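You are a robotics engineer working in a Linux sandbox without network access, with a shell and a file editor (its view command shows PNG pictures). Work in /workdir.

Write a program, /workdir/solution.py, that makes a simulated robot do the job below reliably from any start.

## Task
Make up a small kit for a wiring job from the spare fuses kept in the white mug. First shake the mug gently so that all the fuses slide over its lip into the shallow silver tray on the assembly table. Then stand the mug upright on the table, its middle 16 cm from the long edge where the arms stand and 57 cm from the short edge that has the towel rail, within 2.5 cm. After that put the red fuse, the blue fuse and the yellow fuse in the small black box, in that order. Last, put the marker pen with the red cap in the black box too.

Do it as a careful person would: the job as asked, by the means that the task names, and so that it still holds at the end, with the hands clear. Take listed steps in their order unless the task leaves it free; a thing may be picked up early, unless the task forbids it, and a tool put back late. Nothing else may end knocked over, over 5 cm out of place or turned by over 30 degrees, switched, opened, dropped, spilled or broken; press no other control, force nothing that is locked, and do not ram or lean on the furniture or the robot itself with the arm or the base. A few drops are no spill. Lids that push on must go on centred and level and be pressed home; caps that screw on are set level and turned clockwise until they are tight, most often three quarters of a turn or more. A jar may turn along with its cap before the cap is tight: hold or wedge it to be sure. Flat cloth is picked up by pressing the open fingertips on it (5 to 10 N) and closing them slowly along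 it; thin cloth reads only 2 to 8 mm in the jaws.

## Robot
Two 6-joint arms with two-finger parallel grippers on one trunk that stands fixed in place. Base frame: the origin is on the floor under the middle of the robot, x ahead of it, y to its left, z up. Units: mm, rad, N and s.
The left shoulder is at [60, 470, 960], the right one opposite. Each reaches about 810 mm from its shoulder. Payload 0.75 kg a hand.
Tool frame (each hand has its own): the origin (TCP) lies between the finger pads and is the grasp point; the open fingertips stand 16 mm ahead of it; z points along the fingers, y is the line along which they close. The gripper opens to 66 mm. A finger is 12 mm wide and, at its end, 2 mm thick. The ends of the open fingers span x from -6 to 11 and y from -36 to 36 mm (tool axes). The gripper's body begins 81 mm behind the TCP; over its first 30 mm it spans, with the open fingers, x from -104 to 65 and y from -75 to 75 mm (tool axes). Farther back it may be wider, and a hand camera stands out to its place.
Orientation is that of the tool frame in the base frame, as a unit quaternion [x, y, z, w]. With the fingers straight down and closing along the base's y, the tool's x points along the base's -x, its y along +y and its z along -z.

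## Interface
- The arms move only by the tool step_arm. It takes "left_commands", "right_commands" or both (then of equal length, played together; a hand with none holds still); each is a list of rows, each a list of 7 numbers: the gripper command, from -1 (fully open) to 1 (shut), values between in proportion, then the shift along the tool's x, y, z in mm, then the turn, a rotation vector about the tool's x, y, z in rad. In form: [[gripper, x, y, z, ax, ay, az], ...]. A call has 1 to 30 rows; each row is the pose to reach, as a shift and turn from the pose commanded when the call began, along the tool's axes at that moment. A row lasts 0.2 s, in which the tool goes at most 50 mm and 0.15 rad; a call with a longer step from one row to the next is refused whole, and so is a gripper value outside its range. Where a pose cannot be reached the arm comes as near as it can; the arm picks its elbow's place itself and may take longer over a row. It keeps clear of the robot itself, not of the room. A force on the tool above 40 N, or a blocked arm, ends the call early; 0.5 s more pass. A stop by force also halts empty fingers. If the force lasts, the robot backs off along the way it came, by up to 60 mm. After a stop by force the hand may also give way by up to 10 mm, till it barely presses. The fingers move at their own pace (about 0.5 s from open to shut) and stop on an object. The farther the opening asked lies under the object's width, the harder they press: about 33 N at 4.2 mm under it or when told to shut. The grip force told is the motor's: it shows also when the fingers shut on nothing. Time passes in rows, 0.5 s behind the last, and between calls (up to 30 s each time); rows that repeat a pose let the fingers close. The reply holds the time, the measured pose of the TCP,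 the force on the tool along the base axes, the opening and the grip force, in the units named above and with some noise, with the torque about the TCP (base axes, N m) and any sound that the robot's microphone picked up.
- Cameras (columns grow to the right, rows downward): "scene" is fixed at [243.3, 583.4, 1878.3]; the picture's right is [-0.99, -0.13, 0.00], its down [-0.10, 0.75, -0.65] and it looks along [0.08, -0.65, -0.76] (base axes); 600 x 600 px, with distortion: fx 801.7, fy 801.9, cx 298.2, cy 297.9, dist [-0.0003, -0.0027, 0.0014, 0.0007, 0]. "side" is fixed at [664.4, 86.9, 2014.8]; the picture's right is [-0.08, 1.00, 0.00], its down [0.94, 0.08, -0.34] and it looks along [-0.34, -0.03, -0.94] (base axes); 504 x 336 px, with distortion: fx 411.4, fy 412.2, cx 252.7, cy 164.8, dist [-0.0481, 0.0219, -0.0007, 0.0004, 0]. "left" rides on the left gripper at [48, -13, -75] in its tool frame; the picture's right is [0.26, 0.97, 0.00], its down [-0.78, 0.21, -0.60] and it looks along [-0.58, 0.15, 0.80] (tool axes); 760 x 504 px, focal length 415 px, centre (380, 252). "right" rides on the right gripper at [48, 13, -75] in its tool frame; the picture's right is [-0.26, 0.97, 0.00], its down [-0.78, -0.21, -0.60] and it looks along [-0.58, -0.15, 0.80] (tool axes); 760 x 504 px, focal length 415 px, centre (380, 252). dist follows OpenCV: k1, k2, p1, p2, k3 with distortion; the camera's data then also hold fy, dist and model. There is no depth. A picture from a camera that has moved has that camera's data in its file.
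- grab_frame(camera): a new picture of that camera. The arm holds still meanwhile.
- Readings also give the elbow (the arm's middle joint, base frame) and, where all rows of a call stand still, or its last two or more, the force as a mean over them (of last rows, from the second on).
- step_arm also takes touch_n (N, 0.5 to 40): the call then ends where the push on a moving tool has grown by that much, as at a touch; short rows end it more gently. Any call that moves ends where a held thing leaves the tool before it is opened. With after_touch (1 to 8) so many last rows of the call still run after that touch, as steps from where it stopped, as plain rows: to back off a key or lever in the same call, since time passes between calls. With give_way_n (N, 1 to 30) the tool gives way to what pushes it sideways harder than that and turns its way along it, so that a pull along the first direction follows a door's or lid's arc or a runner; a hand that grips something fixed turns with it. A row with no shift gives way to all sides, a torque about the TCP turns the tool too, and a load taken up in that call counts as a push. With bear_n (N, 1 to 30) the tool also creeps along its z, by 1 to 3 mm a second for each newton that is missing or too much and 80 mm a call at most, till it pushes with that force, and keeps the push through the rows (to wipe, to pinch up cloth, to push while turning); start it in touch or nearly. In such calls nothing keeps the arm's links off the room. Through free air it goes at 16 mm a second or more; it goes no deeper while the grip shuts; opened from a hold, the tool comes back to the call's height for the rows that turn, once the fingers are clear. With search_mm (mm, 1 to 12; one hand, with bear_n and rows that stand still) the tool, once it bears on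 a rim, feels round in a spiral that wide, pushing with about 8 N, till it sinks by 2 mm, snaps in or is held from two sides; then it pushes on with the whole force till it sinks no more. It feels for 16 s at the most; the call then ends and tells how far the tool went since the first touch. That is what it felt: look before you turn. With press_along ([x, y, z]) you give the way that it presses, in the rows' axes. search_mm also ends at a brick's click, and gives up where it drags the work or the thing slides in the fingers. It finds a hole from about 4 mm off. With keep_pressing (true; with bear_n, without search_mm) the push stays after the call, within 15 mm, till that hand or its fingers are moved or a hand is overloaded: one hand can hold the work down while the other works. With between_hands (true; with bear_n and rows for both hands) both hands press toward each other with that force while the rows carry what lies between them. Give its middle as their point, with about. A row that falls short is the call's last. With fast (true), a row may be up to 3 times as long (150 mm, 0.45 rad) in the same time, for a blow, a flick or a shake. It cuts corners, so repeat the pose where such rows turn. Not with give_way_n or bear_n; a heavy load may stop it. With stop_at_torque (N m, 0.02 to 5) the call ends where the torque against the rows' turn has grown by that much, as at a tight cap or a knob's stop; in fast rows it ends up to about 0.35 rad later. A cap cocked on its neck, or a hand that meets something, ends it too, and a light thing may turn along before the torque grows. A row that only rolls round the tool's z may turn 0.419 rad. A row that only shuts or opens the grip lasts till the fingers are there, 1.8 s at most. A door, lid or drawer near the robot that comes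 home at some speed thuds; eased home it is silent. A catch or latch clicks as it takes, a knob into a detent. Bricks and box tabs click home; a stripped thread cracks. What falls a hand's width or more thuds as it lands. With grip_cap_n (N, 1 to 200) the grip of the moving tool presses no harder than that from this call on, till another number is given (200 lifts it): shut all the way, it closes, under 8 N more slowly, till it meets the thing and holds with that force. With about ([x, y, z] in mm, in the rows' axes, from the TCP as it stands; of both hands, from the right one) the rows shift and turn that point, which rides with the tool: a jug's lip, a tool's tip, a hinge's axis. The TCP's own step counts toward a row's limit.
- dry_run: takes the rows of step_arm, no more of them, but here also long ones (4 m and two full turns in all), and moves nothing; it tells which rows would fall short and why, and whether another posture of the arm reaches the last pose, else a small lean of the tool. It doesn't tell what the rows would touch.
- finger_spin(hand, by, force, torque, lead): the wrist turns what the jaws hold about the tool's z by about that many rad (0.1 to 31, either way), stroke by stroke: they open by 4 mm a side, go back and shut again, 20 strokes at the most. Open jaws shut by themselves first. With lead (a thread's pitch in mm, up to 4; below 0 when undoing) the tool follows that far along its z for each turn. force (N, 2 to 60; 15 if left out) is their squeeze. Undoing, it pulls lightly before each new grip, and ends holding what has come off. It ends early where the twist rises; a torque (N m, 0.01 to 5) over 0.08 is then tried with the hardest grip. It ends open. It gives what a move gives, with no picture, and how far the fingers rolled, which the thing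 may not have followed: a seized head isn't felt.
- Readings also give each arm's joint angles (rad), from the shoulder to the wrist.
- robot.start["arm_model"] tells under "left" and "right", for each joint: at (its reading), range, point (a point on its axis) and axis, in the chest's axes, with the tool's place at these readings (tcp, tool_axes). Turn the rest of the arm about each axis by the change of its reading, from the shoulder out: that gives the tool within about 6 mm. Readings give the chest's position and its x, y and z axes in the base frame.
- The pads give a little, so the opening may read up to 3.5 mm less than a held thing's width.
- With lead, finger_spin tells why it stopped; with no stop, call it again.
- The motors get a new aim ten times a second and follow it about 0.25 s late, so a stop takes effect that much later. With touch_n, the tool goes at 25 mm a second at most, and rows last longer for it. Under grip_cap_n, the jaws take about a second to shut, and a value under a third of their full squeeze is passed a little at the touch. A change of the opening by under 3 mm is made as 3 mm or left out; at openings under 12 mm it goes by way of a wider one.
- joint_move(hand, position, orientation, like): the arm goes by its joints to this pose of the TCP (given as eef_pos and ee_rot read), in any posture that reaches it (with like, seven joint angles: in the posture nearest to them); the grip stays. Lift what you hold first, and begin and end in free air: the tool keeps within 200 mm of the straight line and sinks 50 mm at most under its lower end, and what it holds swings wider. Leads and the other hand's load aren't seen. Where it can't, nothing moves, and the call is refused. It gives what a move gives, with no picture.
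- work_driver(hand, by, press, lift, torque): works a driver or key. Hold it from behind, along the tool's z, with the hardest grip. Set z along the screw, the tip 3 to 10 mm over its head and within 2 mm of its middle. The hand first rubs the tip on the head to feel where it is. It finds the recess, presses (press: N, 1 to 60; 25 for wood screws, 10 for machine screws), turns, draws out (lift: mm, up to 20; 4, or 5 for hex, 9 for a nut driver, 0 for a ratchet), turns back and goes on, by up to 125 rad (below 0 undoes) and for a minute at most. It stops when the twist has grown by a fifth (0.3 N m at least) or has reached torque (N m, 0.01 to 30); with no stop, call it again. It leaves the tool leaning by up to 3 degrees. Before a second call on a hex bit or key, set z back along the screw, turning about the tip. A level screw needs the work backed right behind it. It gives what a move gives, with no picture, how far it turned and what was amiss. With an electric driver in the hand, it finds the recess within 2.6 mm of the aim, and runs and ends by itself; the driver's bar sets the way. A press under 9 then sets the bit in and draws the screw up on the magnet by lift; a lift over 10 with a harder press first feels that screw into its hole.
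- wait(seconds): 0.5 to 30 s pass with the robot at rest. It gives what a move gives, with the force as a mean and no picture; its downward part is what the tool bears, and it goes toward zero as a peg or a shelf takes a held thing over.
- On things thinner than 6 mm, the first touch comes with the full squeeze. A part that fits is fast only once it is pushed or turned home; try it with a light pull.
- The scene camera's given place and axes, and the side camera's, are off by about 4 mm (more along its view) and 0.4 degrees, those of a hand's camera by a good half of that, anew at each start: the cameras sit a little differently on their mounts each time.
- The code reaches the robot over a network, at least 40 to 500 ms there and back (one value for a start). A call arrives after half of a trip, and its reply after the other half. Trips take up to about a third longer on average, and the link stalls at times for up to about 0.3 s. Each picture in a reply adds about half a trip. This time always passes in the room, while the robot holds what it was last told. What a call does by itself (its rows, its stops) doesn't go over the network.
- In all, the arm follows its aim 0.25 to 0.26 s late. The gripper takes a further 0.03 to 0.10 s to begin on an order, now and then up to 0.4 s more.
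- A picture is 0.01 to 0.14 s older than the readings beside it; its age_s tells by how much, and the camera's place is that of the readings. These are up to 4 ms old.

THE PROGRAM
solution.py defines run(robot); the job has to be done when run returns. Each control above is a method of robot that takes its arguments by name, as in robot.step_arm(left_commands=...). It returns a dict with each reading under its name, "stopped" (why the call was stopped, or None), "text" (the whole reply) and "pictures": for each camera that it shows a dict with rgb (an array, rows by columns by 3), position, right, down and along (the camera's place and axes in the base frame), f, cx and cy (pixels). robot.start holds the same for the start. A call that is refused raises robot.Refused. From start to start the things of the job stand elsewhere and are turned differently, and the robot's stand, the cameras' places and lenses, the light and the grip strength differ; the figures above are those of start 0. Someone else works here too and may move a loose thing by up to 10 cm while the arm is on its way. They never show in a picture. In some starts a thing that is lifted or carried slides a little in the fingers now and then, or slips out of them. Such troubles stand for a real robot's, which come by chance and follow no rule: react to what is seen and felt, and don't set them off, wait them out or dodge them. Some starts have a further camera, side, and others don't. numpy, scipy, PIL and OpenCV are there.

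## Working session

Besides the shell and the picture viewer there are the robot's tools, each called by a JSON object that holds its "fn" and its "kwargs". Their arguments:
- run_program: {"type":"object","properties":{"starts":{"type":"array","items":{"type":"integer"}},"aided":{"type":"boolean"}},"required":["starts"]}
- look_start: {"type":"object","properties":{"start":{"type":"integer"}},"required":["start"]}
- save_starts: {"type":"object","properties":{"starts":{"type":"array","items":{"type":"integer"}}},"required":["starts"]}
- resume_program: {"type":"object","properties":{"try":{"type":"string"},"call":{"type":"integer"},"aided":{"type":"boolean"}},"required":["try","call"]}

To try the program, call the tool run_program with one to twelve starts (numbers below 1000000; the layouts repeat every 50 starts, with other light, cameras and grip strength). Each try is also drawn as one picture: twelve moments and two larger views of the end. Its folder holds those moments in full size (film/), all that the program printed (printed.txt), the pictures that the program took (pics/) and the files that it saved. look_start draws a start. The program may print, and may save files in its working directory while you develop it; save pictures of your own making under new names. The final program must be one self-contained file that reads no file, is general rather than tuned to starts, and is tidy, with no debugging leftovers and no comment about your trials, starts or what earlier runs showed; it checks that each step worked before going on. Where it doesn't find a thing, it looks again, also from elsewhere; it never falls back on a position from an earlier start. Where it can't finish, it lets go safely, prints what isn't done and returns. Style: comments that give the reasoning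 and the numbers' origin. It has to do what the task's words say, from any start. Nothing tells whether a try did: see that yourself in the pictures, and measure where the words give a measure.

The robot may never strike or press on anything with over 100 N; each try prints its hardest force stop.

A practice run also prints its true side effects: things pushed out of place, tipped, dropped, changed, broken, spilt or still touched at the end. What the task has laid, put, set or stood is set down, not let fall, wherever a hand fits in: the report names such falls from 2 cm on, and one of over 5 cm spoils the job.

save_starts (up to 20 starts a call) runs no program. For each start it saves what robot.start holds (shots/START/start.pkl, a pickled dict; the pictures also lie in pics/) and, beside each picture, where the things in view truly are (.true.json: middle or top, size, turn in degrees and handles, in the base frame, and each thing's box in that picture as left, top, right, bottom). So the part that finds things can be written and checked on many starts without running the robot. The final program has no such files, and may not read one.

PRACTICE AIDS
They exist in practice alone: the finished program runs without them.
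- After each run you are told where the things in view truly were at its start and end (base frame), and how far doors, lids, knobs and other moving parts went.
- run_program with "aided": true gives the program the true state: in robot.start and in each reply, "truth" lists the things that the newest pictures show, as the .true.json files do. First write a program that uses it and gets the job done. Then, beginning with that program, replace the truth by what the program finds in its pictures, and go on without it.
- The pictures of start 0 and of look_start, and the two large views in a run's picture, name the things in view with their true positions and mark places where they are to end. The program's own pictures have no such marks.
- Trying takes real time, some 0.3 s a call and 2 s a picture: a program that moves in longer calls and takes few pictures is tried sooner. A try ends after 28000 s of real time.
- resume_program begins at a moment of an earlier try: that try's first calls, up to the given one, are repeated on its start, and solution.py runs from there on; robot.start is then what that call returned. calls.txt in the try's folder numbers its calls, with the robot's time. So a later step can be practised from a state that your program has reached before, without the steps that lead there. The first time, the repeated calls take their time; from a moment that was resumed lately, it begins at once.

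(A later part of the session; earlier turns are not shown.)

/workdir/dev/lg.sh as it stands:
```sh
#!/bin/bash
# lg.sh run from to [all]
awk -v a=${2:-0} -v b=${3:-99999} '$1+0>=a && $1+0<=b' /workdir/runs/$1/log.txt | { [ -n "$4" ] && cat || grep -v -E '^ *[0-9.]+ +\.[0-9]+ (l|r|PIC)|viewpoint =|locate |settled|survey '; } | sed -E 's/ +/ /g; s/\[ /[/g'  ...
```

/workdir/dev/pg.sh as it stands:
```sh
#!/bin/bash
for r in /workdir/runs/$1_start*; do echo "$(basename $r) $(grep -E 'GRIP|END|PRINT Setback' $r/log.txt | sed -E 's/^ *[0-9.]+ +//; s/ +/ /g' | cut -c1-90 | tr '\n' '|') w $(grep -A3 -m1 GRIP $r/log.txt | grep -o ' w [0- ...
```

{"fn": "run_program", "kwargs": {"starts": [1023,1025,1028,1039,1042,2068,216,44,1009,143], "aided": true}}

```text
start 1023: the program ran to its end; ended at 119 s after 63 calls; force stops 0; side effects: none; picture: runs/058_start1023/film.png
truly, at the start (base frame, mm): mug middle [462.0, 130.0, 967.0], turned -180.0 degrees; parts tray middle [486.0, -21.0, 935.0], turned -131.0 degrees; assembly table top [732.0, -223.0, 920.0], turned -90.0 degrees; fuse middle [482.0, 118.0, 931.0], turned -90.0 degrees; parts tray middle [394.0, -325.0, 947.0], turned -74.0 degrees; fuse middle [482.0, 143.0, 936.0], turned -90.0 degrees; fuse middle [482.0, 145.0, 943.0], turned -98.0 degrees; marker pen middle [351.0, -25.0, 929.0], turned 76.0 degrees; radiator cap middle [620.0, 435.0, 935.0], turned -10.0 degrees; sponge middle [635.0, -400.0, 936.0]
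truly, at the end (base frame, mm): mug middle [465.0, 137.0, 967.0], turned -155.0 degrees; parts tray middle [486.0, -21.0, 935.0], turned -131.0 degrees; assembly table top [732.0, -223.0, 920.0], turned -90.0 degrees; fuse middle [486.0, -44.0, 932.0], turned -90.0 degrees; parts tray middle [394.0, -325.0, 947.0], turned -74.0 degrees; fuse middle [461.0, -78.0, 928.0], turned -43.0 degrees; fuse middle [475.0, -8.0, 928.0], turned -43.0 degrees; marker pen middle [351.0, -25.0, 929.0], turned 76.0 degrees; fuel injector middle [625.0, -170.0, 995.0], turned -90.0 degrees; spanner middle [625.0, 20.0, 923.0], turned -86.0 degrees; tappet middle [715.0, -100.0, 947.0], turned -90.0 degrees; tappet middle [711.0, -145.0, 947.0], turned -90.0 degrees; tappet middle [707.0, -190.0, 947.0], turned -90.0 degrees; fitted oil filter middle [750.0, -10.0, 1028.0], turned -90.0 degrees; piston middle [720.0, -280.0, 972.0], turned -70.0 degrees; test port plug middle [750.0, 75.0, 973.0], turned -90.0 degrees
truly, parts that move: cap tester bleed button slides from 0 (shut) to 6 (open) mm: -0 at the start, -0 to -0 on the way, -0 at the end; cap tester pump handle turns from 0 (shut) to 35 (open) degrees: -0 at the start, -0 to -0 on the way, -0 at the end; ring filer crank turns from 0 (shut) to 360 (open) degrees: 0 at the start, 0 to 0 on the way, 0 at the end
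RESULT mug axis [ 2.2 15. ] cpu 28   setbacks 0

start 1025: the program ran to its end; ended at 120 s after 59 calls; force stops 0; side effects: none; picture: runs/058_start1025/film.png
truly, at the start (base frame, mm): mug middle [462.0, 80.0, 967.0], turned -180.0 degrees; parts tray middle [496.0, -81.0, 935.0], turned -170.0 degrees; assembly table top [732.0, -272.0, 920.0], turned -90.0 degrees; fuse middle [482.0, 68.0, 931.0], turned -90.0 degrees; parts tray middle [489.0, -282.0, 947.0], turned -30.0 degrees; fuse middle [482.0, 95.0, 943.0], turned -98.0 degrees; marker pen middle [345.0, -116.0, 929.0], turned -68.0 degrees; radiator cap middle [620.0, 385.0, 935.0], turned -10.0 degrees; sponge middle [635.0, -450.0, 936.0]; cap tester bleed button middle [684.0, 514.0, 941.0], slid to -0.0 (shut 0.0, open 6.0); fuel injector middle [625.0, -220.0, 995.0], turned -90.0 degrees
truly, at the end (base frame, mm): mug middle [464.0, 95.0, 967.0], turned 163.0 degrees; parts tray middle [496.0, -81.0, 935.0], turned -170.0 degrees; assembly table top [732.0, -272.0, 920.0], turned -90.0 degrees; fuse middle [549.0, -85.0, 928.0], turned 1.0 degrees; parts tray middle [489.0, -282.0, 947.0], turned -30.0 degrees; fuse middle [512.0, -68.0, 928.0], turned -139.0 degrees; fuse middle [495.0, -100.0, 928.0], turned 153.0 degrees; marker pen middle [345.0, -116.0, 929.0], turned -68.0 degrees; fuel injector middle [625.0, -220.0, 995.0], turned -90.0 degrees; spanner middle [625.0, -30.0, 923.0], turned -86.0 degrees; tappet middle [715.0, -150.0, 947.0], turned -90.0 degrees; tappet middle [711.0, -195.0, 947.0], turned -90.0 degrees; tappet middle [707.0, -240.0, 947.0], turned -90.0 degrees; fitted oil filter middle [750.0, -60.0, 1028.0], turned -90.0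 degrees; piston middle [720.0, -330.0, 972.0], turned -70.0 degrees; test port plug middle [750.0, 25.0, 973.0], turned -90.0 degrees
truly, parts that move: cap tester bleed button slides from 0 (shut) to 6 (open) mm: -0 at the start, -0 to -0 on the way, -0 at the end; cap tester pump handle turns from 0 (shut) to 35 (open) degrees: -0 at the start, -0 to -0 on the way, -0 at the end; ring filer crank turns from 0 (shut) to 360 (open) degrees: 0 at the start, 0 to 0 on the way, 0 at the end
RESULT mug axis [2.2 8.4] cpu 29   setbacks 0

start 1028: the program ran to its end; ended at 118 s after 63 calls; force stops 0; side effects: none; picture: runs/058_start1028/film.png
truly, at the start (base frame, mm): mug middle [462.0, 130.0, 967.0], turned -180.0 degrees; parts tray middle [507.0, -15.0, 935.0], turned -72.0 degrees; assembly table top [732.0, -223.0, 920.0], turned -90.0 degrees; fuse middle [482.0, 118.0, 931.0], turned -90.0 degrees; parts tray middle [485.0, -349.0, 947.0], turned 79.0 degrees; fuse middle [482.0, 143.0, 936.0], turned -90.0 degrees; fuse middle [482.0, 145.0, 943.0], turned -98.0 degrees; marker pen middle [358.0, -117.0, 929.0], turned 65.0 degrees; radiator cap middle [620.0, 435.0, 935.0], turned -10.0 degrees; sponge middle [635.0, -400.0, 936.0]; cap tester pump handle middle [706.0, 520.0, 1063.0], turned to -0.0 degrees (shut 0.0, open 35.0)
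truly, at the end (base frame, mm): mug middle [469.0, 119.0, 967.0], turned -172.0 degrees; parts tray middle [507.0, -15.0, 935.0], turned -72.0 degrees; assembly table top [732.0, -223.0, 920.0], turned -90.0 degrees; fuse middle [517.0, -41.0, 928.0], turned -80.0 degrees; parts tray middle [485.0, -349.0, 947.0], turned 79.0 degrees; fuse middle [507.0, -74.0, 938.0], turned 86.0 degrees; fuse middle [507.0, -4.0, 928.0], turned -12.0 degrees; marker pen middle [358.0, -117.0, 929.0], turned 65.0 degrees; spanner middle [625.0, 20.0, 923.0], turned -86.0 degrees; fuel injector middle [625.0, -170.0, 995.0], turned -90.0 degrees; tappet middle [715.0, -100.0, 947.0], turned -90.0 degrees; fitted oil filter middle [750.0, -10.0, 1028.0], turned -90.0 degrees; tappet middle [711.0, -145.0, 947.0], turned -90.0 degrees; tappet middle [707.0, -190.0, 947.0], turned -90.0 degrees; test port plug middle [750.0, 75.0, 973.0], turned -90.0 degrees; radiator cap middle [620.0, 435.0, 935.0], turned -10.0 degrees
truly, parts that move: cap tester pump handle turns from 0 (shut) to 35 (open) degrees: -0 at the start, -0 to -0 on the way, -0 at the end; cap tester bleed button slides from 0 (shut) to 6 (open) mm: -0 at the start, -0 to -0 on the way, -0 at the end; ring filer crank turns from 0 (shut) to 360 (open) degrees: 0 at the start, 0 to 0 on the way, 0 at the end
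RESULT mug axis [ 7.8 -8.4] cpu 28   setbacks 0

start 1039: the program ran to its end; ended at 123 s after 61 calls; force stops 0; side effects: none; picture: runs/058_start1039/film.png
truly, at the start (base frame, mm): mug middle [412.0, 80.0, 967.0], turned -180.0 degrees; parts tray middle [430.0, -90.0, 935.0], turned -90.0 degrees; assembly table top [682.0, -272.0, 920.0], turned -90.0 degrees; fuse middle [432.0, 68.0, 931.0], turned -90.0 degrees; parts tray middle [386.0, -358.0, 947.0], turned 134.0 degrees; fuse middle [432.0, 93.0, 936.0], turned -90.0 degrees; fuse middle [432.0, 95.0, 943.0], turned -98.0 degrees; marker pen middle [335.0, -83.0, 929.0], turned 79.0 degrees; radiator cap middle [570.0, 385.0, 935.0], turned -10.0 degrees; sponge middle [585.0, -450.0, 936.0]; cap tester pump handle middle [656.0, 470.0, 1063.0], turned to -0.0 degrees (shut 0.0, open 35.0); cap tester bleed button middle [634.0, 514.0, 941.0], slid to -0.0 (shut 0.0, open 6.0); fuel injector middle [575.0, -220.0, 995.0], turned -90.0 degrees; piston middle [670.0, -330.0, 972.0], turned -70.0 degrees
truly, at the end (base frame, mm): mug middle [413.0, 85.0, 967.0], turned 174.0 degrees; parts tray middle [430.0, -90.0, 935.0], turned -90.0 degrees; assembly table top [682.0, -272.0, 920.0], turned -90.0 degrees; fuse middle [421.0, -76.0, 933.0], turned -164.0 degrees; parts tray middle [386.0, -358.0, 947.0], turned 134.0 degrees; fuse middle [418.0, -105.0, 933.0], turned -142.0 degrees; fuse middle [455.0, -103.0, 928.0], turned -126.0 degrees; marker pen middle [335.0, -83.0, 929.0], turned 79.0 degrees; fuel injector middle [575.0, -220.0, 995.0], turned -90.0 degrees; spanner middle [575.0, -30.0, 923.0], turned -86.0 degrees; tappet middle [665.0, -150.0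, 947.0], turned -90.0 degrees; tappet middle [661.0, -195.0, 947.0], turned -90.0 degrees; tappet middle [657.0, -240.0, 947.0], turned -90.0 degrees; fitted oil filter middle [700.0, -60.0, 1028.0], turned -90.0 degrees; radiator cap middle [570.0, 385.0, 935.0], turned -10.0 degrees; piston middle [670.0, -330.0, 972.0], turned -70.0 degrees
truly, parts that move: cap tester pump handle turns from 0 (shut) to 35 (open) degrees: -0 at the start, -0 to -0 on the way, -0 at the end; cap tester bleed button slides from 0 (shut) to 6 (open) mm: -0 at the start, -0 to -0 on the way, -0 at the end; ring filer crank turns from 0 (shut) to 360 (open) degrees: 0 at the start, 0 to 0 on the way, 0 at the end
RESULT mug axis [1.9 2. ] cpu 28   setbacks 0

start 1042: the program ran to its end; ended at 113 s after 63 calls; force stops 0; side effects: none; picture: runs/058_start1042/film.png
truly, at the start (base frame, mm): mug middle [462.0, 80.0, 967.0], turned -180.0 degrees; parts tray middle [489.0, -76.0, 935.0], turned -166.0 degrees; assembly table top [732.0, -272.0, 920.0], turned -90.0 degrees; fuse middle [482.0, 68.0, 931.0], turned -90.0 degrees; parts tray middle [458.0, -358.0, 947.0], turned -127.0 degrees; fuse middle [482.0, 93.0, 936.0], turned -90.0 degrees; fuse middle [482.0, 95.0, 943.0], turned -98.0 degrees; marker pen middle [346.0, -151.0, 929.0], turned -70.0 degrees; radiator cap middle [620.0, 385.0, 935.0], turned -10.0 degrees; cap tester pump handle middle [706.0, 470.0, 1063.0], turned to -0.0 degrees (shut 0.0, open 35.0); fuel injector middle [625.0, -220.0, 995.0], turned -90.0 degrees
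truly, at the end (base frame, mm): mug middle [463.0, 84.0, 967.0], turned 173.0 degrees; parts tray middle [489.0, -76.0, 935.0], turned -166.0 degrees; assembly table top [732.0, -272.0, 920.0], turned -90.0 degrees; fuse middle [492.0, -79.0, 932.0], turned -123.0 degrees; parts tray middle [458.0, -358.0, 947.0], turned -127.0 degrees; fuse middle [435.0, -76.0, 928.0], turned -51.0 degrees; fuse middle [479.0, -49.0, 928.0], turned -140.0 degrees; marker pen middle [346.0, -151.0, 929.0], turned -70.0 degrees; fuel injector middle [625.0, -220.0, 995.0], turned -90.0 degrees; spanner middle [625.0, -30.0, 923.0], turned -86.0 degrees; tappet middle [715.0, -150.0, 947.0], turned -90.0 degrees; tappet middle [711.0, -195.0, 947.0], turned -90.0 degrees; tappet middle [707.0, -240.0, 947.0], turned -90.0 degrees; fitted oil filter middle [750.0, -60.0, 1028.0], turned -90.0 degrees; piston middle [720.0, -330.0, 972.0], turned -70.0 degrees; test port plug middle [750.0, 25.0, 973.0], turned -90.0 degrees
truly, parts that move: cap tester pump handle turns from 0 (shut) to 35 (open) degrees: -0 at the start, -0 to -0 on the way, -0 at the end; cap tester bleed button slides from 0 (shut) to 6 (open) mm: -0 at the start, -0 to -0 on the way, -0 at the end; ring filer crank turns from 0 (shut) to 360 (open) degrees: 0 at the start, 0 to 0 on the way, 0 at the end
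RESULT mug axis [1.9 0.7] cpu 28   setbacks 0

start 2068: the program ran to its end; ended at 112 s after 62 calls; force stops 0; side effects: none; picture: runs/058_start2068/film.png
truly, at the start (base frame, mm): mug middle [462.0, 80.0, 967.0], turned 180.0 degrees; parts tray middle [489.0, -84.0, 935.0], turned 104.0 degrees; assembly table top [732.0, -273.0, 920.0], turned -90.0 degrees; fuse middle [482.0, 68.0, 931.0], turned -90.0 degrees; parts tray middle [452.0, -406.0, 947.0], turned 51.0 degrees; fuse middle [482.0, 92.0, 936.0], turned -90.0 degrees; fuse middle [482.0, 95.0, 943.0], turned -98.0 degrees; marker pen middle [365.0, -55.0, 929.0], turned -76.0 degrees; radiator cap middle [620.0, 385.0, 935.0], turned -10.0 degrees; cap tester pump handle middle [706.0, 470.0, 1063.0], turned to -0.0 degrees (shut 0.0, open 35.0); fuel injector middle [625.0, -220.0, 995.0], turned -90.0 degrees
truly, at the end (base frame, mm): mug middle [464.0, 90.0, 967.0], turned 156.0 degrees; parts tray middle [489.0, -84.0, 935.0], turned 104.0 degrees; assembly table top [732.0, -273.0, 920.0], turned -90.0 degrees; fuse middle [466.0, -99.0, 928.0], turned 75.0 degrees; parts tray middle [452.0, -406.0, 947.0], turned 51.0 degrees; fuse middle [481.0, -31.0, 938.0], turned -159.0 degrees; fuse middle [504.0, -44.0, 928.0], turned -67.0 degrees; marker pen middle [365.0, -55.0, 929.0], turned -76.0 degrees; fuel injector middle [625.0, -220.0, 995.0], turned -90.0 degrees; spanner middle [625.0, -30.0, 923.0], turned -86.0 degrees; tappet middle [715.0, -150.0, 947.0], turned -90.0 degrees; tappet middle [711.0, -195.0, 947.0], turned -90.0 degrees; tappet middle [707.0, -240.0, 947.0], turned -90.0 degrees; fitted oil filter middle [750.0, -60.0, 1028.0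], turned -90.0 degrees; piston middle [720.0, -330.0, 972.0], turned -70.0 degrees; test port plug middle [750.0, 25.0, 973.0], turned -90.0 degrees
truly, parts that move: cap tester pump handle turns from 0 (shut) to 35 (open) degrees: -0 at the start, -0 to -0 on the way, -0 at the end; cap tester bleed button slides from 0 (shut) to 6 (open) mm: -0 at the start, -0 to -0 on the way, -0 at the end; ring filer crank turns from 0 (shut) to 360 (open) degrees: 0 at the start, 0 to 0 on the way, 0 at the end
RESULT mug axis [1.4 2.3] cpu 28   setbacks 0

start 216: the program ran to its end; ended at 179 s after 87 calls; force stops 0; side effects: none; picture: runs/058_start216/film.png
truly, at the start (base frame, mm): mug middle [362.0, 180.0, 967.0], turned -180.0 degrees; parts tray middle [380.0, 10.0, 935.0], turned -90.0 degrees; assembly table top [632.0, -173.0, 920.0], turned -90.0 degrees; fuse middle [382.0, 168.0, 931.0], turned -90.0 degrees; parts tray middle [316.0, -262.0, 947.0], turned 69.0 degrees; fuse middle [382.0, 193.0, 936.0], turned -90.0 degrees; fuse middle [382.0, 195.0, 943.0], turned -98.0 degrees; marker pen middle [283.0, 14.0, 929.0], turned 104.0 degrees; sponge middle [535.0, -350.0, 936.0]; spanner middle [525.0, 70.0, 923.0], turned -86.0 degrees; test port plug middle [650.0, 125.0, 973.0], turned -90.0 degrees; fitted oil filter middle [650.0, 40.0, 1028.0], turned -90.0 degrees; radiator cap middle [520.0, 485.0, 935.0], turned -10.0 degrees; piston middle [620.0, -230.0, 972.0], turned -70.0 degrees
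truly, at the end (base frame, mm): mug middle [369.0, 166.0, 967.0], turned -146.0 degrees; parts tray middle [380.0, 10.0, 935.0], turned -90.0 degrees; assembly table top [632.0, -173.0, 920.0], turned -90.0 degrees; fuse middle [351.0, 23.0, 928.0], turned 107.0 degrees; parts tray middle [316.0, -262.0, 947.0], turned 69.0 degrees; fuse middle [365.0, 59.0, 928.0], turned -7.0 degrees; fuse middle [379.0, -29.0, 928.0], turned -175.0 degrees; marker pen middle [283.0, 14.0, 929.0], turned 104.0 degrees; fuel injector middle [525.0, -120.0, 995.0], turned -90.0 degrees; spanner middle [525.0, 70.0, 923.0], turned -86.0 degrees; tappet middle [615.0, -50.0, 947.0], turned -90.0 degrees; tappet middle [611.0, -95.0, 947.0], turned -90.0 degrees; radiator cap middle [520.0, 485.0, 935.0], turned -10.0 degrees; tappet middle [607.0, -140.0, 947.0], turned -90.0 degrees; fitted oil filter middle [650.0, 40.0, 1028.0], turned -90.0 degrees; piston middle [620.0, -230.0, 972.0], turned -70.0 degrees
truly, parts that move: cap tester pump handle turns from 0 (shut) to 35 (open) degrees: -0 at the start, -0 to -0 on the way, -0 at the end; cap tester bleed button slides from 0 (shut) to 6 (open) mm: -0 at the start, -0 to -0 on the way, -0 at the end; ring filer crank turns from 0 (shut) to 360 (open) degrees: 0 at the start, 0 to 0 on the way, 0 at the end
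RESULT mug axis [ 4.8 -3.4] cpu 34   setbacks 1

start 44: the program ran to its end; ended at 143 s after 64 calls; force stops 0; side effects: none; picture: runs/058_start44/film.png
truly, at the start (base frame, mm): mug middle [362.0, 180.0, 967.0], turned -180.0 degrees; parts tray middle [381.0, -13.0, 935.0], turned 87.0 degrees; assembly table top [632.0, -173.0, 920.0], turned -90.0 degrees; fuse middle [382.0, 168.0, 931.0], turned -90.0 degrees; parts tray middle [354.0, -308.0, 947.0], turned -80.0 degrees; fuse middle [382.0, 193.0, 936.0], turned -90.0 degrees; fuse middle [382.0, 195.0, 943.0], turned -98.0 degrees; marker pen middle [256.0, -40.0, 929.0], turned -55.0 degrees; sponge middle [535.0, -350.0, 936.0]; spanner middle [525.0, 70.0, 923.0], turned -86.0 degrees; fitted oil filter middle [650.0, 40.0, 1028.0], turned -90.0 degrees; test port plug middle [650.0, 125.0, 973.0], turned -90.0 degrees; fuel injector middle [525.0, -120.0, 995.0], turned -90.0 degrees; piston middle [620.0, -230.0, 972.0], turned -70.0 degrees
truly, at the end (base frame, mm): mug middle [366.0, 170.0, 967.0], turned -168.0 degrees; parts tray middle [381.0, -13.0, 935.0], turned 87.0 degrees; assembly table top [632.0, -173.0, 920.0], turned -90.0 degrees; fuse middle [377.0, 40.0, 928.0], turned -109.0 degrees; parts tray middle [354.0, -308.0, 947.0], turned -80.0 degrees; fuse middle [397.0, -24.0, 932.0], turned 23.0 degrees; fuse middle [407.0, -58.0, 928.0], turned -37.0 degrees; marker pen middle [256.0, -40.0, 929.0], turned -55.0 degrees; fuel injector middle [525.0, -120.0, 995.0], turned -90.0 degrees; spanner middle [525.0, 70.0, 923.0], turned -86.0 degrees; radiator cap middle [520.0, 485.0, 935.0], turned -10.0 degrees; tappet middle [611.0, -95.0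, 947.0], turned -90.0 degrees; tappet middle [607.0, -140.0, 947.0], turned -90.0 degrees; tappet middle [615.0, -50.0, 947.0], turned -90.0 degrees; cap tester pump handle middle [606.0, 570.0, 1063.0], turned to -0.0 degrees (shut 0.0, open 35.0); fitted oil filter middle [650.0, 40.0, 1028.0], turned -90.0 degrees
truly, parts that move: cap tester pump handle turns from 0 (shut) to 35 (open) degrees: -0 at the start, -0 to -0 on the way, -0 at the end; cap tester bleed button slides from 0 (shut) to 6 (open) mm: -0 at the start, -0 to -0 on the way, -0 at the end; ring filer crank turns from 0 (shut) to 360 (open) degrees: 0 at the start, 0 to 0 on the way, 0 at the end
RESULT mug axis [ 4.6 -6. ] cpu 28   setbacks 0

start 1009: the program ran to its end; ended at 117 s after 62 calls; force stops 0; side effects: none; picture: runs/058_start1009/film.png
truly, at the start (base frame, mm): mug middle [362.0, 180.0, 967.0], turned -180.0 degrees; parts tray middle [404.0, -40.0, 935.0], turned -80.0 degrees; assembly table top [632.0, -173.0, 920.0], turned -90.0 degrees; fuse middle [382.0, 168.0, 931.0], turned -90.0 degrees; parts tray middle [280.0, -279.0, 947.0], turned -160.0 degrees; fuse middle [382.0, 193.0, 936.0], turned -90.0 degrees; fuse middle [382.0, 195.0, 943.0], turned -98.0 degrees; marker pen middle [271.0, -44.0, 929.0], turned -87.0 degrees; sponge middle [535.0, -350.0, 936.0]; spanner middle [525.0, 70.0, 923.0], turned -86.0 degrees; fitted oil filter middle [650.0, 40.0, 1028.0], turned -90.0 degrees; test port plug middle [650.0, 125.0, 973.0], turned -90.0 degrees; piston middle [620.0, -230.0, 972.0], turned -70.0 degrees; radiator cap middle [520.0, 485.0, 935.0], turned -10.0 degrees
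truly, at the end (base frame, mm): mug middle [370.0, 177.0, 967.0], turned -174.0 degrees; parts tray middle [404.0, -40.0, 935.0], turned -80.0 degrees; assembly table top [632.0, -173.0, 920.0], turned -90.0 degrees; fuse middle [442.0, -68.0, 928.0], turned 108.0 degrees; parts tray middle [280.0, -279.0, 947.0], turned -160.0 degrees; fuse middle [377.0, -15.0, 932.0], turned 5.0 degrees; fuse middle [410.0, -30.0, 928.0], turned -78.0 degrees; marker pen middle [271.0, -44.0, 929.0], turned -87.0 degrees; fuel injector middle [525.0, -120.0, 995.0], turned -90.0 degrees; spanner middle [525.0, 70.0, 923.0], turned -86.0 degrees; tappet middle [611.0, -95.0, 947.0], turned -90.0 degrees; tappet middle [607.0, -140.0, 947.0], turned -90.0 degrees; tappet middle [615.0, -50.0, 947.0], turned -90.0 degrees; radiator cap middle [520.0, 485.0, 935.0], turned -10.0 degrees; piston middle [620.0, -230.0, 972.0], turned -70.0 degrees; fitted oil filter middle [650.0, 40.0, 1028.0], turned -90.0 degrees
truly, parts that move: cap tester pump handle turns from 0 (shut) to 35 (open) degrees: -0 at the start, -0 to -0 on the way, -0 at the end; cap tester bleed button slides from 0 (shut) to 6 (open) mm: -0 at the start, -0 to -0 on the way, -0 at the end; ring filer crank turns from 0 (shut) to 360 (open) degrees: 0 at the start, 0 to 0 on the way, 0 at the end
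RESULT mug axis [ 8.9 -1. ] cpu 27   setbacks 0

start 143: the program ran to its end; ended at 121 s after 63 calls; force stops 0; side effects: none; picture: runs/058_start143/film.png
truly, at the start (base frame, mm): mug middle [462.0, 130.0, 967.0], turned -180.0 degrees; parts tray middle [512.0, -64.0, 935.0], turned 90.0 degrees; assembly table top [732.0, -223.0, 920.0], turned -90.0 degrees; fuse middle [482.0, 118.0, 931.0], turned -90.0 degrees; parts tray middle [455.0, -349.0, 947.0], turned -169.0 degrees; fuse middle [482.0, 143.0, 936.0], turned -90.0 degrees; fuse middle [482.0, 145.0, 943.0], turned -98.0 degrees; marker pen middle [362.0, -55.0, 929.0], turned -75.0 degrees; sponge middle [635.0, -400.0, 936.0]
truly, at the end (base frame, mm): mug middle [469.0, 124.0, 967.0], turned -171.0 degrees; parts tray middle [512.0, -64.0, 935.0], turned 91.0 degrees; assembly table top [732.0, -223.0, 920.0], turned -90.0 degrees; fuse middle [537.0, -90.0, 928.0], turned 177.0 degrees; parts tray middle [455.0, -349.0, 947.0], turned -169.0 degrees; fuse middle [525.0, -44.0, 928.0], turned -55.0 degrees; fuse middle [487.0, -30.0, 928.0], turned -1.0 degrees; marker pen middle [362.0, -55.0, 929.0], turned -75.0 degrees; fuel injector middle [625.0, -170.0, 995.0], turned -90.0 degrees; spanner middle [625.0, 20.0, 923.0], turned -86.0 degrees; tappet middle [711.0, -145.0, 947.0], turned -90.0 degrees; tappet middle [715.0, -100.0, 947.0], turned -90.0 degrees; tappet middle [707.0, -190.0, 947.0], turned -90.0 degrees; fitted oil filter middle [750.0, -10.0, 1028.0], turned -90.0 degrees; piston middle [720.0, -280.0, 972.0], turned -70.0 degrees; test port plug middle [750.0, 75.0, 973.0], turned -90.0 degrees
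truly, parts that move: cap tester pump handle turns from 0 (shut) to 35 (open) degrees: -0 at the start, -0 to -0 on the way, -0 at the end; cap tester bleed button slides from 0 (shut) to 6 (open) mm: -0 at the start, -0 to -0 on the way, -0 at the end; ring filer crank turns from 0 (shut) to 360 (open) degrees: 0 at the start, 0 to 0 on the way, 0 at the end
RESULT mug axis [ 7.8 -3. ] cpu 27   setbacks 0
```

```bash
cd /workdir; dev/pg.sh 058; echo; dev/pg.sh 057; for r in 058_start1023 058_start2068 058_start216; do echo == $r; grep -E "LOAD|tray_stays|PRINT" runs/$r/log.txt | cut -c1-220; done
```

```text
058_start1009 GRIP left pitch 30 short 0.3 pushed [-1.5 0.8 2.6] dyaw 2.0|END True [ 8.9 -1. ] yaw -174 0| w 10.0 tilt 13 pour 85 101 109 116 125 
058_start1023 GRIP left pitch 30 short 0.0 pushed [0. 0. 0.] dyaw 0.0|END True [ 2.2 15. ] yaw -155 0| w 8.9 tilt 16 pour 94 109 117 124 133 
058_start1025 GRIP right pitch 30 short -0.8 pushed [-1.5 -1.1 2.6] dyaw -1.0|END True [2.2 8.4] yaw 163 0| w 10.0 tilt 22 pour 89 104 112 120 128 
058_start1028 GRIP left pitch 30 short 0.1 pushed [-2.5 1. 4.3] dyaw 3.0|END True [ 7.8 -8.4] yaw -172 0| w 10.1 tilt 19 pour 90 105 113 121 128 
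058_start1039 GRIP right pitch 30 short 0.8 pushed [-4. -0.4 7. ] dyaw -4.0|END True [1.9 2. ] yaw 174 0| w 9.9 tilt 15 pour 81 95 104 112 120 
058_start1042 GRIP right pitch 30 short 0.2 pushed [-3. -0.9 5.2] dyaw -3.0|END True [1.9 0.7] yaw 173 0| w 10.1 tilt 17 pour 78 93 101 110 117 
058_start143 GRIP left pitch 30 short -0.6 pushed [-4.5 -0. 7.8] dyaw 5.0|END True [ 7.8 -3. ] yaw -171 0| w 10.6 tilt 15 pour 82 97 105 113 121 
058_start2068 GRIP right pitch 30 short 0.0 pushed [-0.5 -0.1 0.9] dyaw 0.0|END True [1.4 2.3] yaw 156 0| w 9.9 tilt 21 pour 88 103 111 119 127 
058_start216 GRIP left pitch 30 short -0.2 pushed [-2.9 3.4 5. ] dyaw 2.0|PRINT Setback: the fingers missed the handle|GRIP left pitch 30 short -0.2 pushed [-1.6 -0.1 2.7] dyaw 2.0|END True [ 4.8 -3.4] yaw -146 0| w 0.0 tilt 18 pour 83 99 107 114 123 
058_start44 GRIP left pitch 30 short 0.9 pushed [-3.5 0.4 6.1] dyaw 4.0|END True [ 4.6 -6. ] yaw -168 0| w 10.1 tilt 15 pour 82 98 106 114 122 

057_start1023 GRIP left pitch 30 short 1.4 pushed [-3. -0.6 5.2] dyaw 4.0|END True [1.8 2. ] yaw -171 0| w 9.9 tilt 29 pour 105 121 128 136 144 
057_start1025 GRIP right pitch 30 short 1.0 pushed [-2.5 -1.1 4.3] dyaw -2.0|END True [-1.9 9.1] yaw 162 0| w 9.6 tilt 29 pour 94 108 117 125 132 
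057_start1028 GRIP left pitch 30 short 1.6 pushed [-4. 1.7 7. ] dyaw 4.0|END True [ 8.8 -11. ] yaw -171 0| w 10.1 tilt 19 pour 84 100 107 115 123 
057_start1039 GRIP left pitch 30 short 0.1 pushed [-2. 1.1 3.4] dyaw 2.0|END True [ 2. -8.7] yaw -179 0| w 9.7 tilt 27 pour 89 103 111 119 127 
057_start1042 GRIP right pitch 30 short 0.5 pushed [-2. -0.9 3.5] dyaw -2.0|END True [-0. 8.3] yaw -176 0| w 9.8 tilt 22 pour 82 97 105 113 121 
057_start2068 GRIP right pitch 30 short 0.9 pushed [0. 0. 0.] dyaw 0.0|END True [-3. 4.7] yaw -178 0| w 9.9 tilt 25 pour 87 102 110 118 126 
057_start216 GRIP left pitch 30 short 0.6 pushed [-3. 3. 5.2] dyaw 2.0|END True [ 9. -14.3] yaw -178 0| w 9.6 tilt 26 pour 81 95 103 111 119 
057_start44 GRIP left pitch 30 short 0.2 pushed [-2. 0.8 3.5] dyaw 2.0|END True [ 1. -16.3] yaw 179 0| w 9.4 tilt 27 pour 86 101 109 118 126 
== 058_start1023
  49.7       LOAD mug [438.7 122.4 999. ] tilt 12.2 true(last pic) {'centre': [451.0, 137.0, 1004.0], 'tilt': 16, 'yaw': -172.0}
  52.5       LOAD mug [ 443.2  119.3 1018.2] tilt 0.1 true(last pic) {'centre': [451.0, 137.0, 1004.0], 'tilt': 16, 'yaw': -172.0}
  52.5      LOAD mug [ 443.2  119.3 1018.2] tilt 0.1 true(last pic) {'centre': [451.0, 137.0, 1004.0], 'tilt': 16, 'yaw': -172.0}
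  57.7      LOAD mug [ 412.4  -69.  1025.3] tilt 82.9 true(last pic) {'centre': [451.0, 137.0, 1004.0], 'tilt': 16, 'yaw': -172.0}
  57.7      #13 tray_stays True seen 0.58 drop -0.01 true mug [421.0, -57.0, 1035.0] 94 read [ 412.4  -69.  1025.3] fuses [[387.0, -75.0, 1006.0], [390.0, -60.0, 1007.0], [398.0, -56.0, 1006.0]]
  61.7      LOAD mug [ 409.1  -83.8 1021.2] tilt 98.1 true(last pic) {'centre': [421.0, -57.0, 1035.0], 'tilt': 94, 'yaw': -38.0}
  61.7      #14 tray_stays True seen 0.51 drop -0.04 true mug [420.0, -72.0, 1034.0] 109 read [ 409.1  -83.8 1021.2] fuses [[483.0, -43.0, 935.0], [461.0, -78.0, 928.0], [475.0, -8.0, 928.0]]
  65.7      LOAD mug [ 431.3  -57.4 1021.5] tilt 106.0 true(last pic) {'centre': [420.0, -72.0, 1034.0], 'tilt': 109, 'yaw': 5.0}
  65.7      #15 tray_stays True seen 0.39 drop 0.10 true mug [443.0, -44.0, 1036.0] 117 read [ 431.3  -57.4 1021.5] fuses [[486.0, -44.0, 932.0], [461.0, -78.0, 928.0], [475.0, -8.0, 928.0]]
  68.9      LOAD mug [ 422.4  -74.3 1031.5] tilt 113.5 true(last pic) {'centre': [443.0, -44.0, 1036.0], 'tilt': 117, 'yaw': 13.0}
  68.9      #16 tray_stays True seen 0.42 drop -0.01 true mug [436.0, -60.0, 1048.0] 124 read [ 422.4  -74.3 1031.5] fuses [[486.0, -44.0, 932.0], [461.0, -78.0, 928.0], [475.0, -8.0, 928.0]]
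  73.1      LOAD mug [ 448.9  -49.2 1028.3] tilt 121.8 true(last pic) {'centre': [436.0, -60.0, 1048.0], 'tilt': 124, 'yaw': 18.0}
  73.1      #17 tray_stays True seen 0.23 drop 0.07 true mug [464.0, -34.0, 1046.0] 133 read [ 448.9  -49.2 1028.3] fuses [[486.0, -44.0, 932.0], [461.0, -78.0, 928.0], [475.0, -8.0, 928.0]]
  76.1      LOAD mug [ 440.7  -64.  1032.2] tilt 129.9 true(last pic) {'centre': [464.0, -34.0, 1046.0], 'tilt': 133, 'yaw': 20.0}
  78.9       LOAD mug [ 413.7  -67.5 1009.6] tilt 84.6 true(last pic) {'centre': [464.0, -34.0, 1046.0], 'tilt': 133, 'yaw': 20.0}
  83.8       LOAD mug [ 441.9  117.4 1024.4] tilt 0.7 true(last pic) {'centre': [464.0, -34.0, 1046.0], 'tilt': 133, 'yaw': 20.0}
  83.8       LOAD mug [ 442.9  115.3 1017.7] tilt 11.1 true(last pic) {'centre': [458.0, 136.0, 1029.0], 'tilt': 9, 'yaw': -174.0}
 118.6  PRINT RESULT mug axis [ 2.2 15. ] cpu 28  
== 058_start2068
  51.6       LOAD mug [ 460.6   73.4 1003.9] tilt 15.6 true(last pic) {'centre': [456.0, 82.0, 992.0], 'tilt': 21, 'yaw': -180.0}
  54.1       LOAD mug [ 467.3   73.6 1037.1] tilt 0.2 true(last pic) {'centre': [456.0, 82.0, 992.0], 'tilt': 21, 'yaw': -180.0}
  54.1      LOAD mug [ 467.3   73.6 1037.1] tilt 0.2 true(last pic) {'centre': [456.0, 82.0, 992.0], 'tilt': 21, 'yaw': -180.0}
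  59.2      LOAD mug [ 433.7  -11.5 1043.4] tilt 83.0 true(last pic) {'centre': [456.0, 82.0, 992.0], 'tilt': 21, 'yaw': -180.0}
  59.2      #13 tray_stays True seen 0.30 drop 0.00 true mug [427.0, -3.0, 1037.0] 88 read [ 433.7  -11.5 1043.4] fuses []
  64.1      LOAD mug [ 451.9  -50.5 1039.9] tilt 98.1 true(last pic) {'centre': [427.0, -3.0, 1037.0], 'tilt': 88, 'yaw': 51.0}
  64.1      #14 tray_stays True seen 0.31 drop 0.01 true mug [445.0, -41.0, 1031.0] 103 read [ 451.9  -50.5 1039.9] fuses []
  67.2      LOAD mug [ 446.4  -24.2 1048.8] tilt 105.7 true(last pic) {'centre': [445.0, -41.0, 1031.0], 'tilt': 103, 'yaw': 20.0}
  67.2      #15 tray_stays True seen 0.25 drop 0.02 true mug [438.0, -14.0, 1040.0] 111 read [ 446.4  -24.2 1048.8] fuses [[466.0, -99.0, 935.0], [494.0, -29.0, 952.0], [504.0, -44.0, 928.0]]
  71.1      LOAD mug [ 466.6  -63.4 1045.6] tilt 114.3 true(last pic) {'centre': [438.0, -14.0, 1040.0], 'tilt': 111, 'yaw': 8.0}
  71.1      #16 tray_stays True seen 0.31 drop -0.01 true mug [457.0, -52.0, 1037.0] 119 read [ 466.6  -63.4 1045.6] fuses [[481.0, -31.0, 938.0], [504.0, -44.0, 928.0]]
  73.8      LOAD mug [ 459.9  -39.2 1048.3] tilt 121.7 true(last pic) {'centre': [457.0, -52.0, 1037.0], 'tilt': 119, 'yaw': -1.0}
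  73.8      #17 tray_stays True seen 0.26 drop 0.01 true mug [450.0, -28.0, 1040.0] 127 read [ 459.9  -39.2 1048.3] fuses [[481.0, -31.0, 938.0], [504.0, -44.0, 928.0]]
  78.1      LOAD mug [ 479.5  -77.8 1049. ] tilt 130.1 true(last pic) {'centre': [450.0, -28.0, 1040.0], 'tilt': 127, 'yaw': -7.0}
  81.3       LOAD mug [ 435.2  -10.  1036.1] tilt 84.5 true(last pic) {'centre': [450.0, -28.0, 1040.0], 'tilt': 127, 'yaw': -7.0}
  86.0       LOAD mug [ 463.7   72.7 1045.4] tilt 0.5 true(last pic) {'centre': [450.0, -28.0, 1040.0], 'tilt': 127, 'yaw': -7.0}
  86.0       LOAD mug [ 464.8   70.9 1045.1] tilt 5.7 true(last pic) {'centre': [460.0, 81.0, 1035.0], 'tilt': 9, 'yaw': -179.0}
 112.2  PRINT RESULT mug axis [1.4 2.3] cpu 28  
== 058_start216
  54.2  PRINT Setback: the fingers missed the handle
 104.2       LOAD mug [ 360.5  178.9 1014.6] tilt 16.1 true(last pic) {'centre': [356.0, 167.0, 1002.0], 'tilt': 18, 'yaw': -155.0}
 107.8       LOAD mug [ 374.9  181.8 1038.7] tilt 0.4 true(last pic) {'centre': [356.0, 167.0, 1002.0], 'tilt': 18, 'yaw': -155.0}
 107.8      LOAD mug [ 374.9  181.8 1038.7] tilt 0.4 true(last pic) {'centre': [356.0, 167.0, 1002.0], 'tilt': 18, 'yaw': -155.0}
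 112.6      LOAD mug [ 304.9    2.8 1050. ] tilt 82.3 true(last pic) {'centre': [356.0, 167.0, 1002.0], 'tilt': 18, 'yaw': -155.0}
 112.6      #18 tray_stays True seen 0.42 drop 0.00 true mug [288.0, -9.0, 1034.0] 83 read [ 304.9    2.8 1050. ] fuses [[256.0, -17.0, 999.0], [272.0, -1.0, 1001.0]]
 116.7      LOAD mug [ 325.4  -19.2 1042.6] tilt 98.1 true(last pic) {'centre': [288.0, -9.0, 1034.0], 'tilt': 83, 'yaw': -119.0}
 116.7      #19 tray_stays True seen 0.12 drop 0.07 true mug [304.0, -32.0, 1027.0] 99 read [ 325.4  -19.2 1042.6] fuses [[265.0, -43.0, 1001.0], [303.0, -17.0, 984.0]]
 121.6      LOAD mug [ 331.    10.6 1040.1] tilt 106.3 true(last pic) {'centre': [304.0, -32.0, 1027.0], 'tilt': 99, 'yaw': -25.0}
 121.6      #20 tray_stays True seen 0.23 drop 0.08 true mug [308.0, -3.0, 1025.0] 107 read [ 331.    10.6 1040.1] fuses [[285.0, -3.0, 989.0], [333.0, 3.0, 973.0], [311.0, 12.0, 978.0]]
 125.9      LOAD mug [ 335.9  -16.9 1054.9] tilt 113.5 true(last pic) {'centre': [308.0, -3.0, 1025.0], 'tilt': 107, 'yaw': -9.0}
 125.9      #21 tray_stays True seen 0.14 drop 0.15 true mug [312.0, -32.0, 1040.0] 114 read [ 335.9  -16.9 1054.9] fuses [[351.0, 23.0, 928.0], [379.0, -29.0, 928.0]]
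 130.3      LOAD mug [ 352.5   19.9 1046.8] tilt 122.3 true(last pic) {'centre': [312.0, -32.0, 1040.0], 'tilt': 114, 'yaw': 0.0}
 130.3      #22 tray_stays True seen 0.25 drop 0.05 true mug [328.0, 4.0, 1033.0] 123 read [ 352.5   19.9 1046.8] fuses [[351.0, 23.0, 928.0], [379.0, -29.0, 928.0]]
 134.3      LOAD mug [ 359.9   -7.9 1054.2] tilt 129.5 true(last pic) {'centre': [328.0, 4.0, 1033.0], 'tilt': 123, 'yaw': 4.0}
 137.6       LOAD mug [ 305.3    2.7 1037.5] tilt 84.7 true(last pic) {'centre': [328.0, 4.0, 1033.0], 'tilt': 123, 'yaw': 4.0}
 142.2       LOAD mug [ 372.3  181.3 1034.6] tilt 1.6 true(last pic) {'centre': [328.0, 4.0, 1033.0], 'tilt': 123, 'yaw': 4.0}
 142.2       LOAD mug [ 373.8  182.  1034. ] tilt 1.5 true(last pic) {'centre': [371.0, 169.0, 1025.0], 'tilt': 10, 'yaw': -156.0}
 178.5  PRINT RESULT mug axis [ 4.8 -3.4] cpu 34  
```

```bash
cd /workdir; W=200 dev/lg.sh 058_start216 36 60 | head -70
```

```text
 36.3 #10 refine mug [393.2 184.6 941.3] h 177 tilt [-2.1 -0.5] q 0.85 seen 0.33 ERR [12.2 4.6 21.8] yaw -2.6 ttilt 0 0.8s
 40.3 #11 refine mug [392.7 183.9 939.6] h 177 tilt [-1.9 -0.8] q 0.83 seen 0.36 ERR [11.7 3.9 20.1] yaw -3.5 ttilt 0 0.7s
 40.3 steer = [321.5 190. 989.1] [] 
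 51.8 press = -0.2 | off [0.2 -0.4 0.3]
 51.8 GRIP left pitch 30 short -0.2 pushed [-2.9 3.4 5. ] dyaw 2.0
 54.2 PRINT Setback: the fingers missed the handle
 54.2 recover 
```

```bash
cd /workdir; awk '$1>=28 && $1<=105' runs/058_start216/log.txt | cut -c1-190 | head -90; ls runs/058_start216 runs/058_start216/pics | head -80
```

```text
  32.9     .14 l 13 [ 303.3  266.6 1016.7] F [-0. -2.  4.] w 66.0 0.0 J [-21 230 128]  
  34.8     .15 l 4 [ 302.9  266.6 1016.4] F [-2. -2.  3.] w 30.0 0.0 J [-21 230 128]  
  36.3     .16 l 3 [ 303.8  254.7 1008.6] F [-3.  2.  5.] w 30.0 0.1 J [-18 231 123]  
  36.3     .17 PIC left
  36.3        #10 refine mug [393.2 184.6 941.3] h 177 tilt [-2.1 -0.5] q 0.85 seen 0.33 ERR [12.2  4.6 21.8] yaw -2.6 ttilt 0 0.8s
  40.3     .18 l 7 [ 323.7  224.6 1011.6] F [-10.   6.   1.] w 30.0 0.0 J [-12 223 113]  
  40.3     .19 PIC left
  40.3        #11 refine mug [392.7 183.9 939.6] h 177 tilt [-1.9 -0.8] q 0.83 seen 0.36 ERR [11.7  3.9 20.1] yaw -3.5 ttilt 0 0.7s
  40.3    steer = [321.5 190.  989.1] [] 
  44.0     .20 l 3 [ 324.   218.1 1006.5] F [-10.   5.   0.] w 30.0 0.0 J [-10 222 113]  
  45.6     .21 l 4 [ 323.5  214.3 1002.9] F [1. 2. 7.] w 30.0 0.1 J [ -9 223 111]  
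  47.1     .22 l 3 [ 322.   207.9 1000.7] F [2. 2. 6.] w 30.0 0.1 J [ -8 223 109]  
  48.6     .23 l 3 [320.8 201.7 994.7] F [-0.  3.  5.] w 30.0 0.0 J [ -6 223 108]  
  50.1     .24 l 3 [322.2 196.2 991.4] F [2. 2. 4.] w 29.8 0.0 J [ -5 223 106]  
  51.8     .25 l 4 [321.7 189.6 989.4] F [-10.   7.   1.] w 30.0 0.1 J [ -4 222 104]  
  51.8    press = -0.2 | off [ 0.2 -0.4  0.3]
  51.8    GRIP left pitch 30 short -0.2 pushed [-2.9  3.4  5. ] dyaw 2.0
  54.2    .26 l 4 [324.  188.3 990.7] F [-2.  2.  3.] w 0.0 26.2 J [ -4 222 103]  
  54.2  PRINT Setback: the fingers missed the handle
  54.2  recover 
  55.9   .27 l 4 [324.  188.2 990.6] F [-3.  2.  2.] w 0.0 25.9 J [ -4 222 103]  
  59.3   .28 l 13 [ 323.5  261.  1025.8] F [  2.  -3. -10.] w 0.0 25.6 J [-16 221 128]  
  61.0   .29 r 4 [ 300.3 -470.  1158.6] F [0. 0. 0.] w 66.0 0.1 J [-34 158 190]  
  61.0  pour 
  61.0   mug_shift 
  61.0    survey mug tray
  65.3     .30 l 17 [ 301.4  471.8 1158.7] F [ 3. -2. -6.] w 0.0 25.1 J [-34 159 189]  
  65.3     MOVED mug [362.0, 180.0, 967.0] -180.0 -> [358.0, 167.0, 967.0] -158.0 0
  65.3     .31 PIC scene
  65.3        #12 search mug [379.2 171.1 920. ] h 200 tilt [0. 0.] q 0.76 seen 0.87 ERR [ 3.6 -3.   0.5] yaw -2.4 ttilt 0 1.2s
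  65.3        #13 search tray [384.1   7.7 920. ] h 90 tilt [0. 0.] q 0.92 seen 0.78 ERR [ 4.1 -2.3  0. ] yaw -0.2 ttilt 0 0.6s
  65.3   mug_shift = [5.3 6.6 0. ] 
  65.3   .32 PIC scene
  65.3   take_mug [5.3 6.6 0. ]
  65.3     handle = Plan(0.3 at [307.9 177.1 969.5] h -93 p 30 open 30) 
  65.3     pour = [] 3.7 
  65.3    mug_cost = 4.0 
  65.3     handle = Plan(1.1 at [307.7 173.7 969.5] h 87 p 30 open 30) 
  65.3     pour = [] 27.9 
  65.3    mug_cost = 29.6 
  65.3    locate left mug
  65.3     viewpoint = Plan(0.1 at [ 290.9  232.2 1053.7] h -43 p 72 open 66) 
  72.4     .33 l 10 [ 288.8  232.1 1060.8] F [0. 2. 6.] w 0.0 25.4 J [-30 192 120]  
  74.5     .34 l 4 [ 288.8  232.2 1059.3] F [-0. -1.  5.] w 66.0 0.2 J [-30 193 120]  
  74.5     .35 PIC left
  74.5        #14 search mug [366.2 173.7 918. ] h 200 tilt [-1.5  1.8] q 0.83 seen 0.80 ERR [-9.4 -0.4 -1.5] yaw -1.7 ttilt 0 1.1s
  74.5    handle = Plan(1.4 at [298.5 150.5 967.5] h -70 p 30 open 30) 
  74.5    steer left mug Plan(1.4 at [298.5 150.5 967.5] h -70 p 30 open 30) 80 40
  79.6     .36 l 10 [ 268.5  224.7 1010.6] F [12. -6.  1.] w 66.0 0.1 J [-50 256  64]  
  81.6     .37 l 4 [ 269.1  225.4 1010.4] F [10. -6.  0.] w 30.0 0.0 J [-50 256  64]  
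  83.2     .38 l 4 [ 274.2  215.8 1011. ] F [-8.  9. -1.] w 30.0 0.1 J [-48 255  58]  
  83.2     .39 PIC left
  83.2        #15 refine mug [385.1 181.7 936.1] h 201 tilt [-1.7  1.7] q 0.87 seen 0.40 ERR [ 9.5  7.5 16.6] yaw -0.6 ttilt 0 0.8s
  87.2     .40 l 7 [ 305.6  189.3 1006.4] F [-7.  8. -0.] w 30.0 0.1 J [-32 244  54]  
  87.2     .41 PIC left
  87.2        #16 refine mug [386.2 182.4 933.7] h 201 tilt [-1.3  1.5] q 0.86 seen 0.34 ERR [10.5  8.3 14.2] yaw -1.3 ttilt 0 0.7s
  87.2    steer = [318.6 158.8 983.2] [] 
  90.9     .42 l 4 [ 308.   186.2 1000.4] F [-10.   5.  -2.] w 30.0 0.1 J [-29 244  53]  
  92.4     .43 l 3 [310.1 182.  995.6] F [-7.  9.  1.] w 30.0 0.1 J [-26 243  53]  
  93.9     .44 l 3 [312.7 174.3 993.2] F [-8.  8.  1.] w 30.0 0.1 J [-23 242  51]  
  95.3     .45 l 3 [314.8 170.4 989.7] F [-8.  8.  0.] w 30.0 0.0 J [-21 241  51]  
  96.8     .46 l 3 [317.  163.4 986.2] F [-7.  9.  2.] w 30.0 0.1 J [-18 240  49]  
  98.3     .47 l 3 [318.  158.3 983.3] F [-7.  8.  0.] w 30.0 0.0 J [-17 239  48]  
  98.3    press = -0.2 | off [-0.6 -0.5  0.1]
  98.3    GRIP left pitch 30 short -0.2 pushed [-1.6 -0.1  2.7] dyaw 2.0
 100.6    .48 l 4 [319.9 156.9 986.3] F [-5.  2.  6.] w 13.4 32.8 J [-17 238  48]  
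 104.2    .49 l 13 [ 317.6  158.1 1034. ] F [  1.  -4. -10.] w 9.8 32.6 J [-27 228  51]  
 104.2    .50 PIC left
 104.2    check_grip left _
 104.2        #17 refine mug [381.3 187.7 981.1] h -158 tilt [-7.3 14.4] q 0.85 seen 0.16 ERR [ 8.1 12.6 26.6] yaw -2.7 ttilt 18 0.8s
 104.2       LOAD mug [ 360.5  178.9 1014.6] tilt 16.1 true(last pic) {'centre': [356.0, 167.0, 1002.0], 'tilt': 18, 'yaw': -155.0}
 104.2    swing_mug left [421.  191.4   0.4   0.    0. ] 12
runs/058_start216:
calls.txt
f001.jpg
f002.jpg
f003.jpg
f004.jpg
f005.jpg
f006.jpg
f007.jpg
f008.jpg
f009.jpg
f010.jpg
f011.jpg
f012.jpg
f013.jpg
f014.jpg
f015.jpg
f016.jpg
f017.jpg
f018.jpg
f019.jpg
f020.jpg
f021.jpg
f022.jpg
f023.jpg
f024.jpg
f025.jpg
f026.jpg
f027.jpg
film
film.png
fits.pkl
log.txt
pics
printed.txt
solution.py

runs/058_start216/pics:
000_left.json
000_left.png
000_right.json
000_right.png
000_scene.json
000_scene.png
000_side.json
000_side.png
002_scene.json
002_scene.png
003_side.json
003_side.png
004_scene.json
004_scene.png
007_left.json
007_left.png
009_left.json
009_left.png
012_scene.json
012_scene.png
013_scene.json
013_scene.png
015_left.json
015_left.png
020_left.json
020_left.png
023_left.json
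023_left.png
024_scene.json
024_scene.png
032_scene.json
032_scene.png
040_scene.json
040_scene.png
041_scene.json
041_scene.png
045_left.json
045_left.png
050_left.json
050_left.png
053_left.json
053_left.png
```

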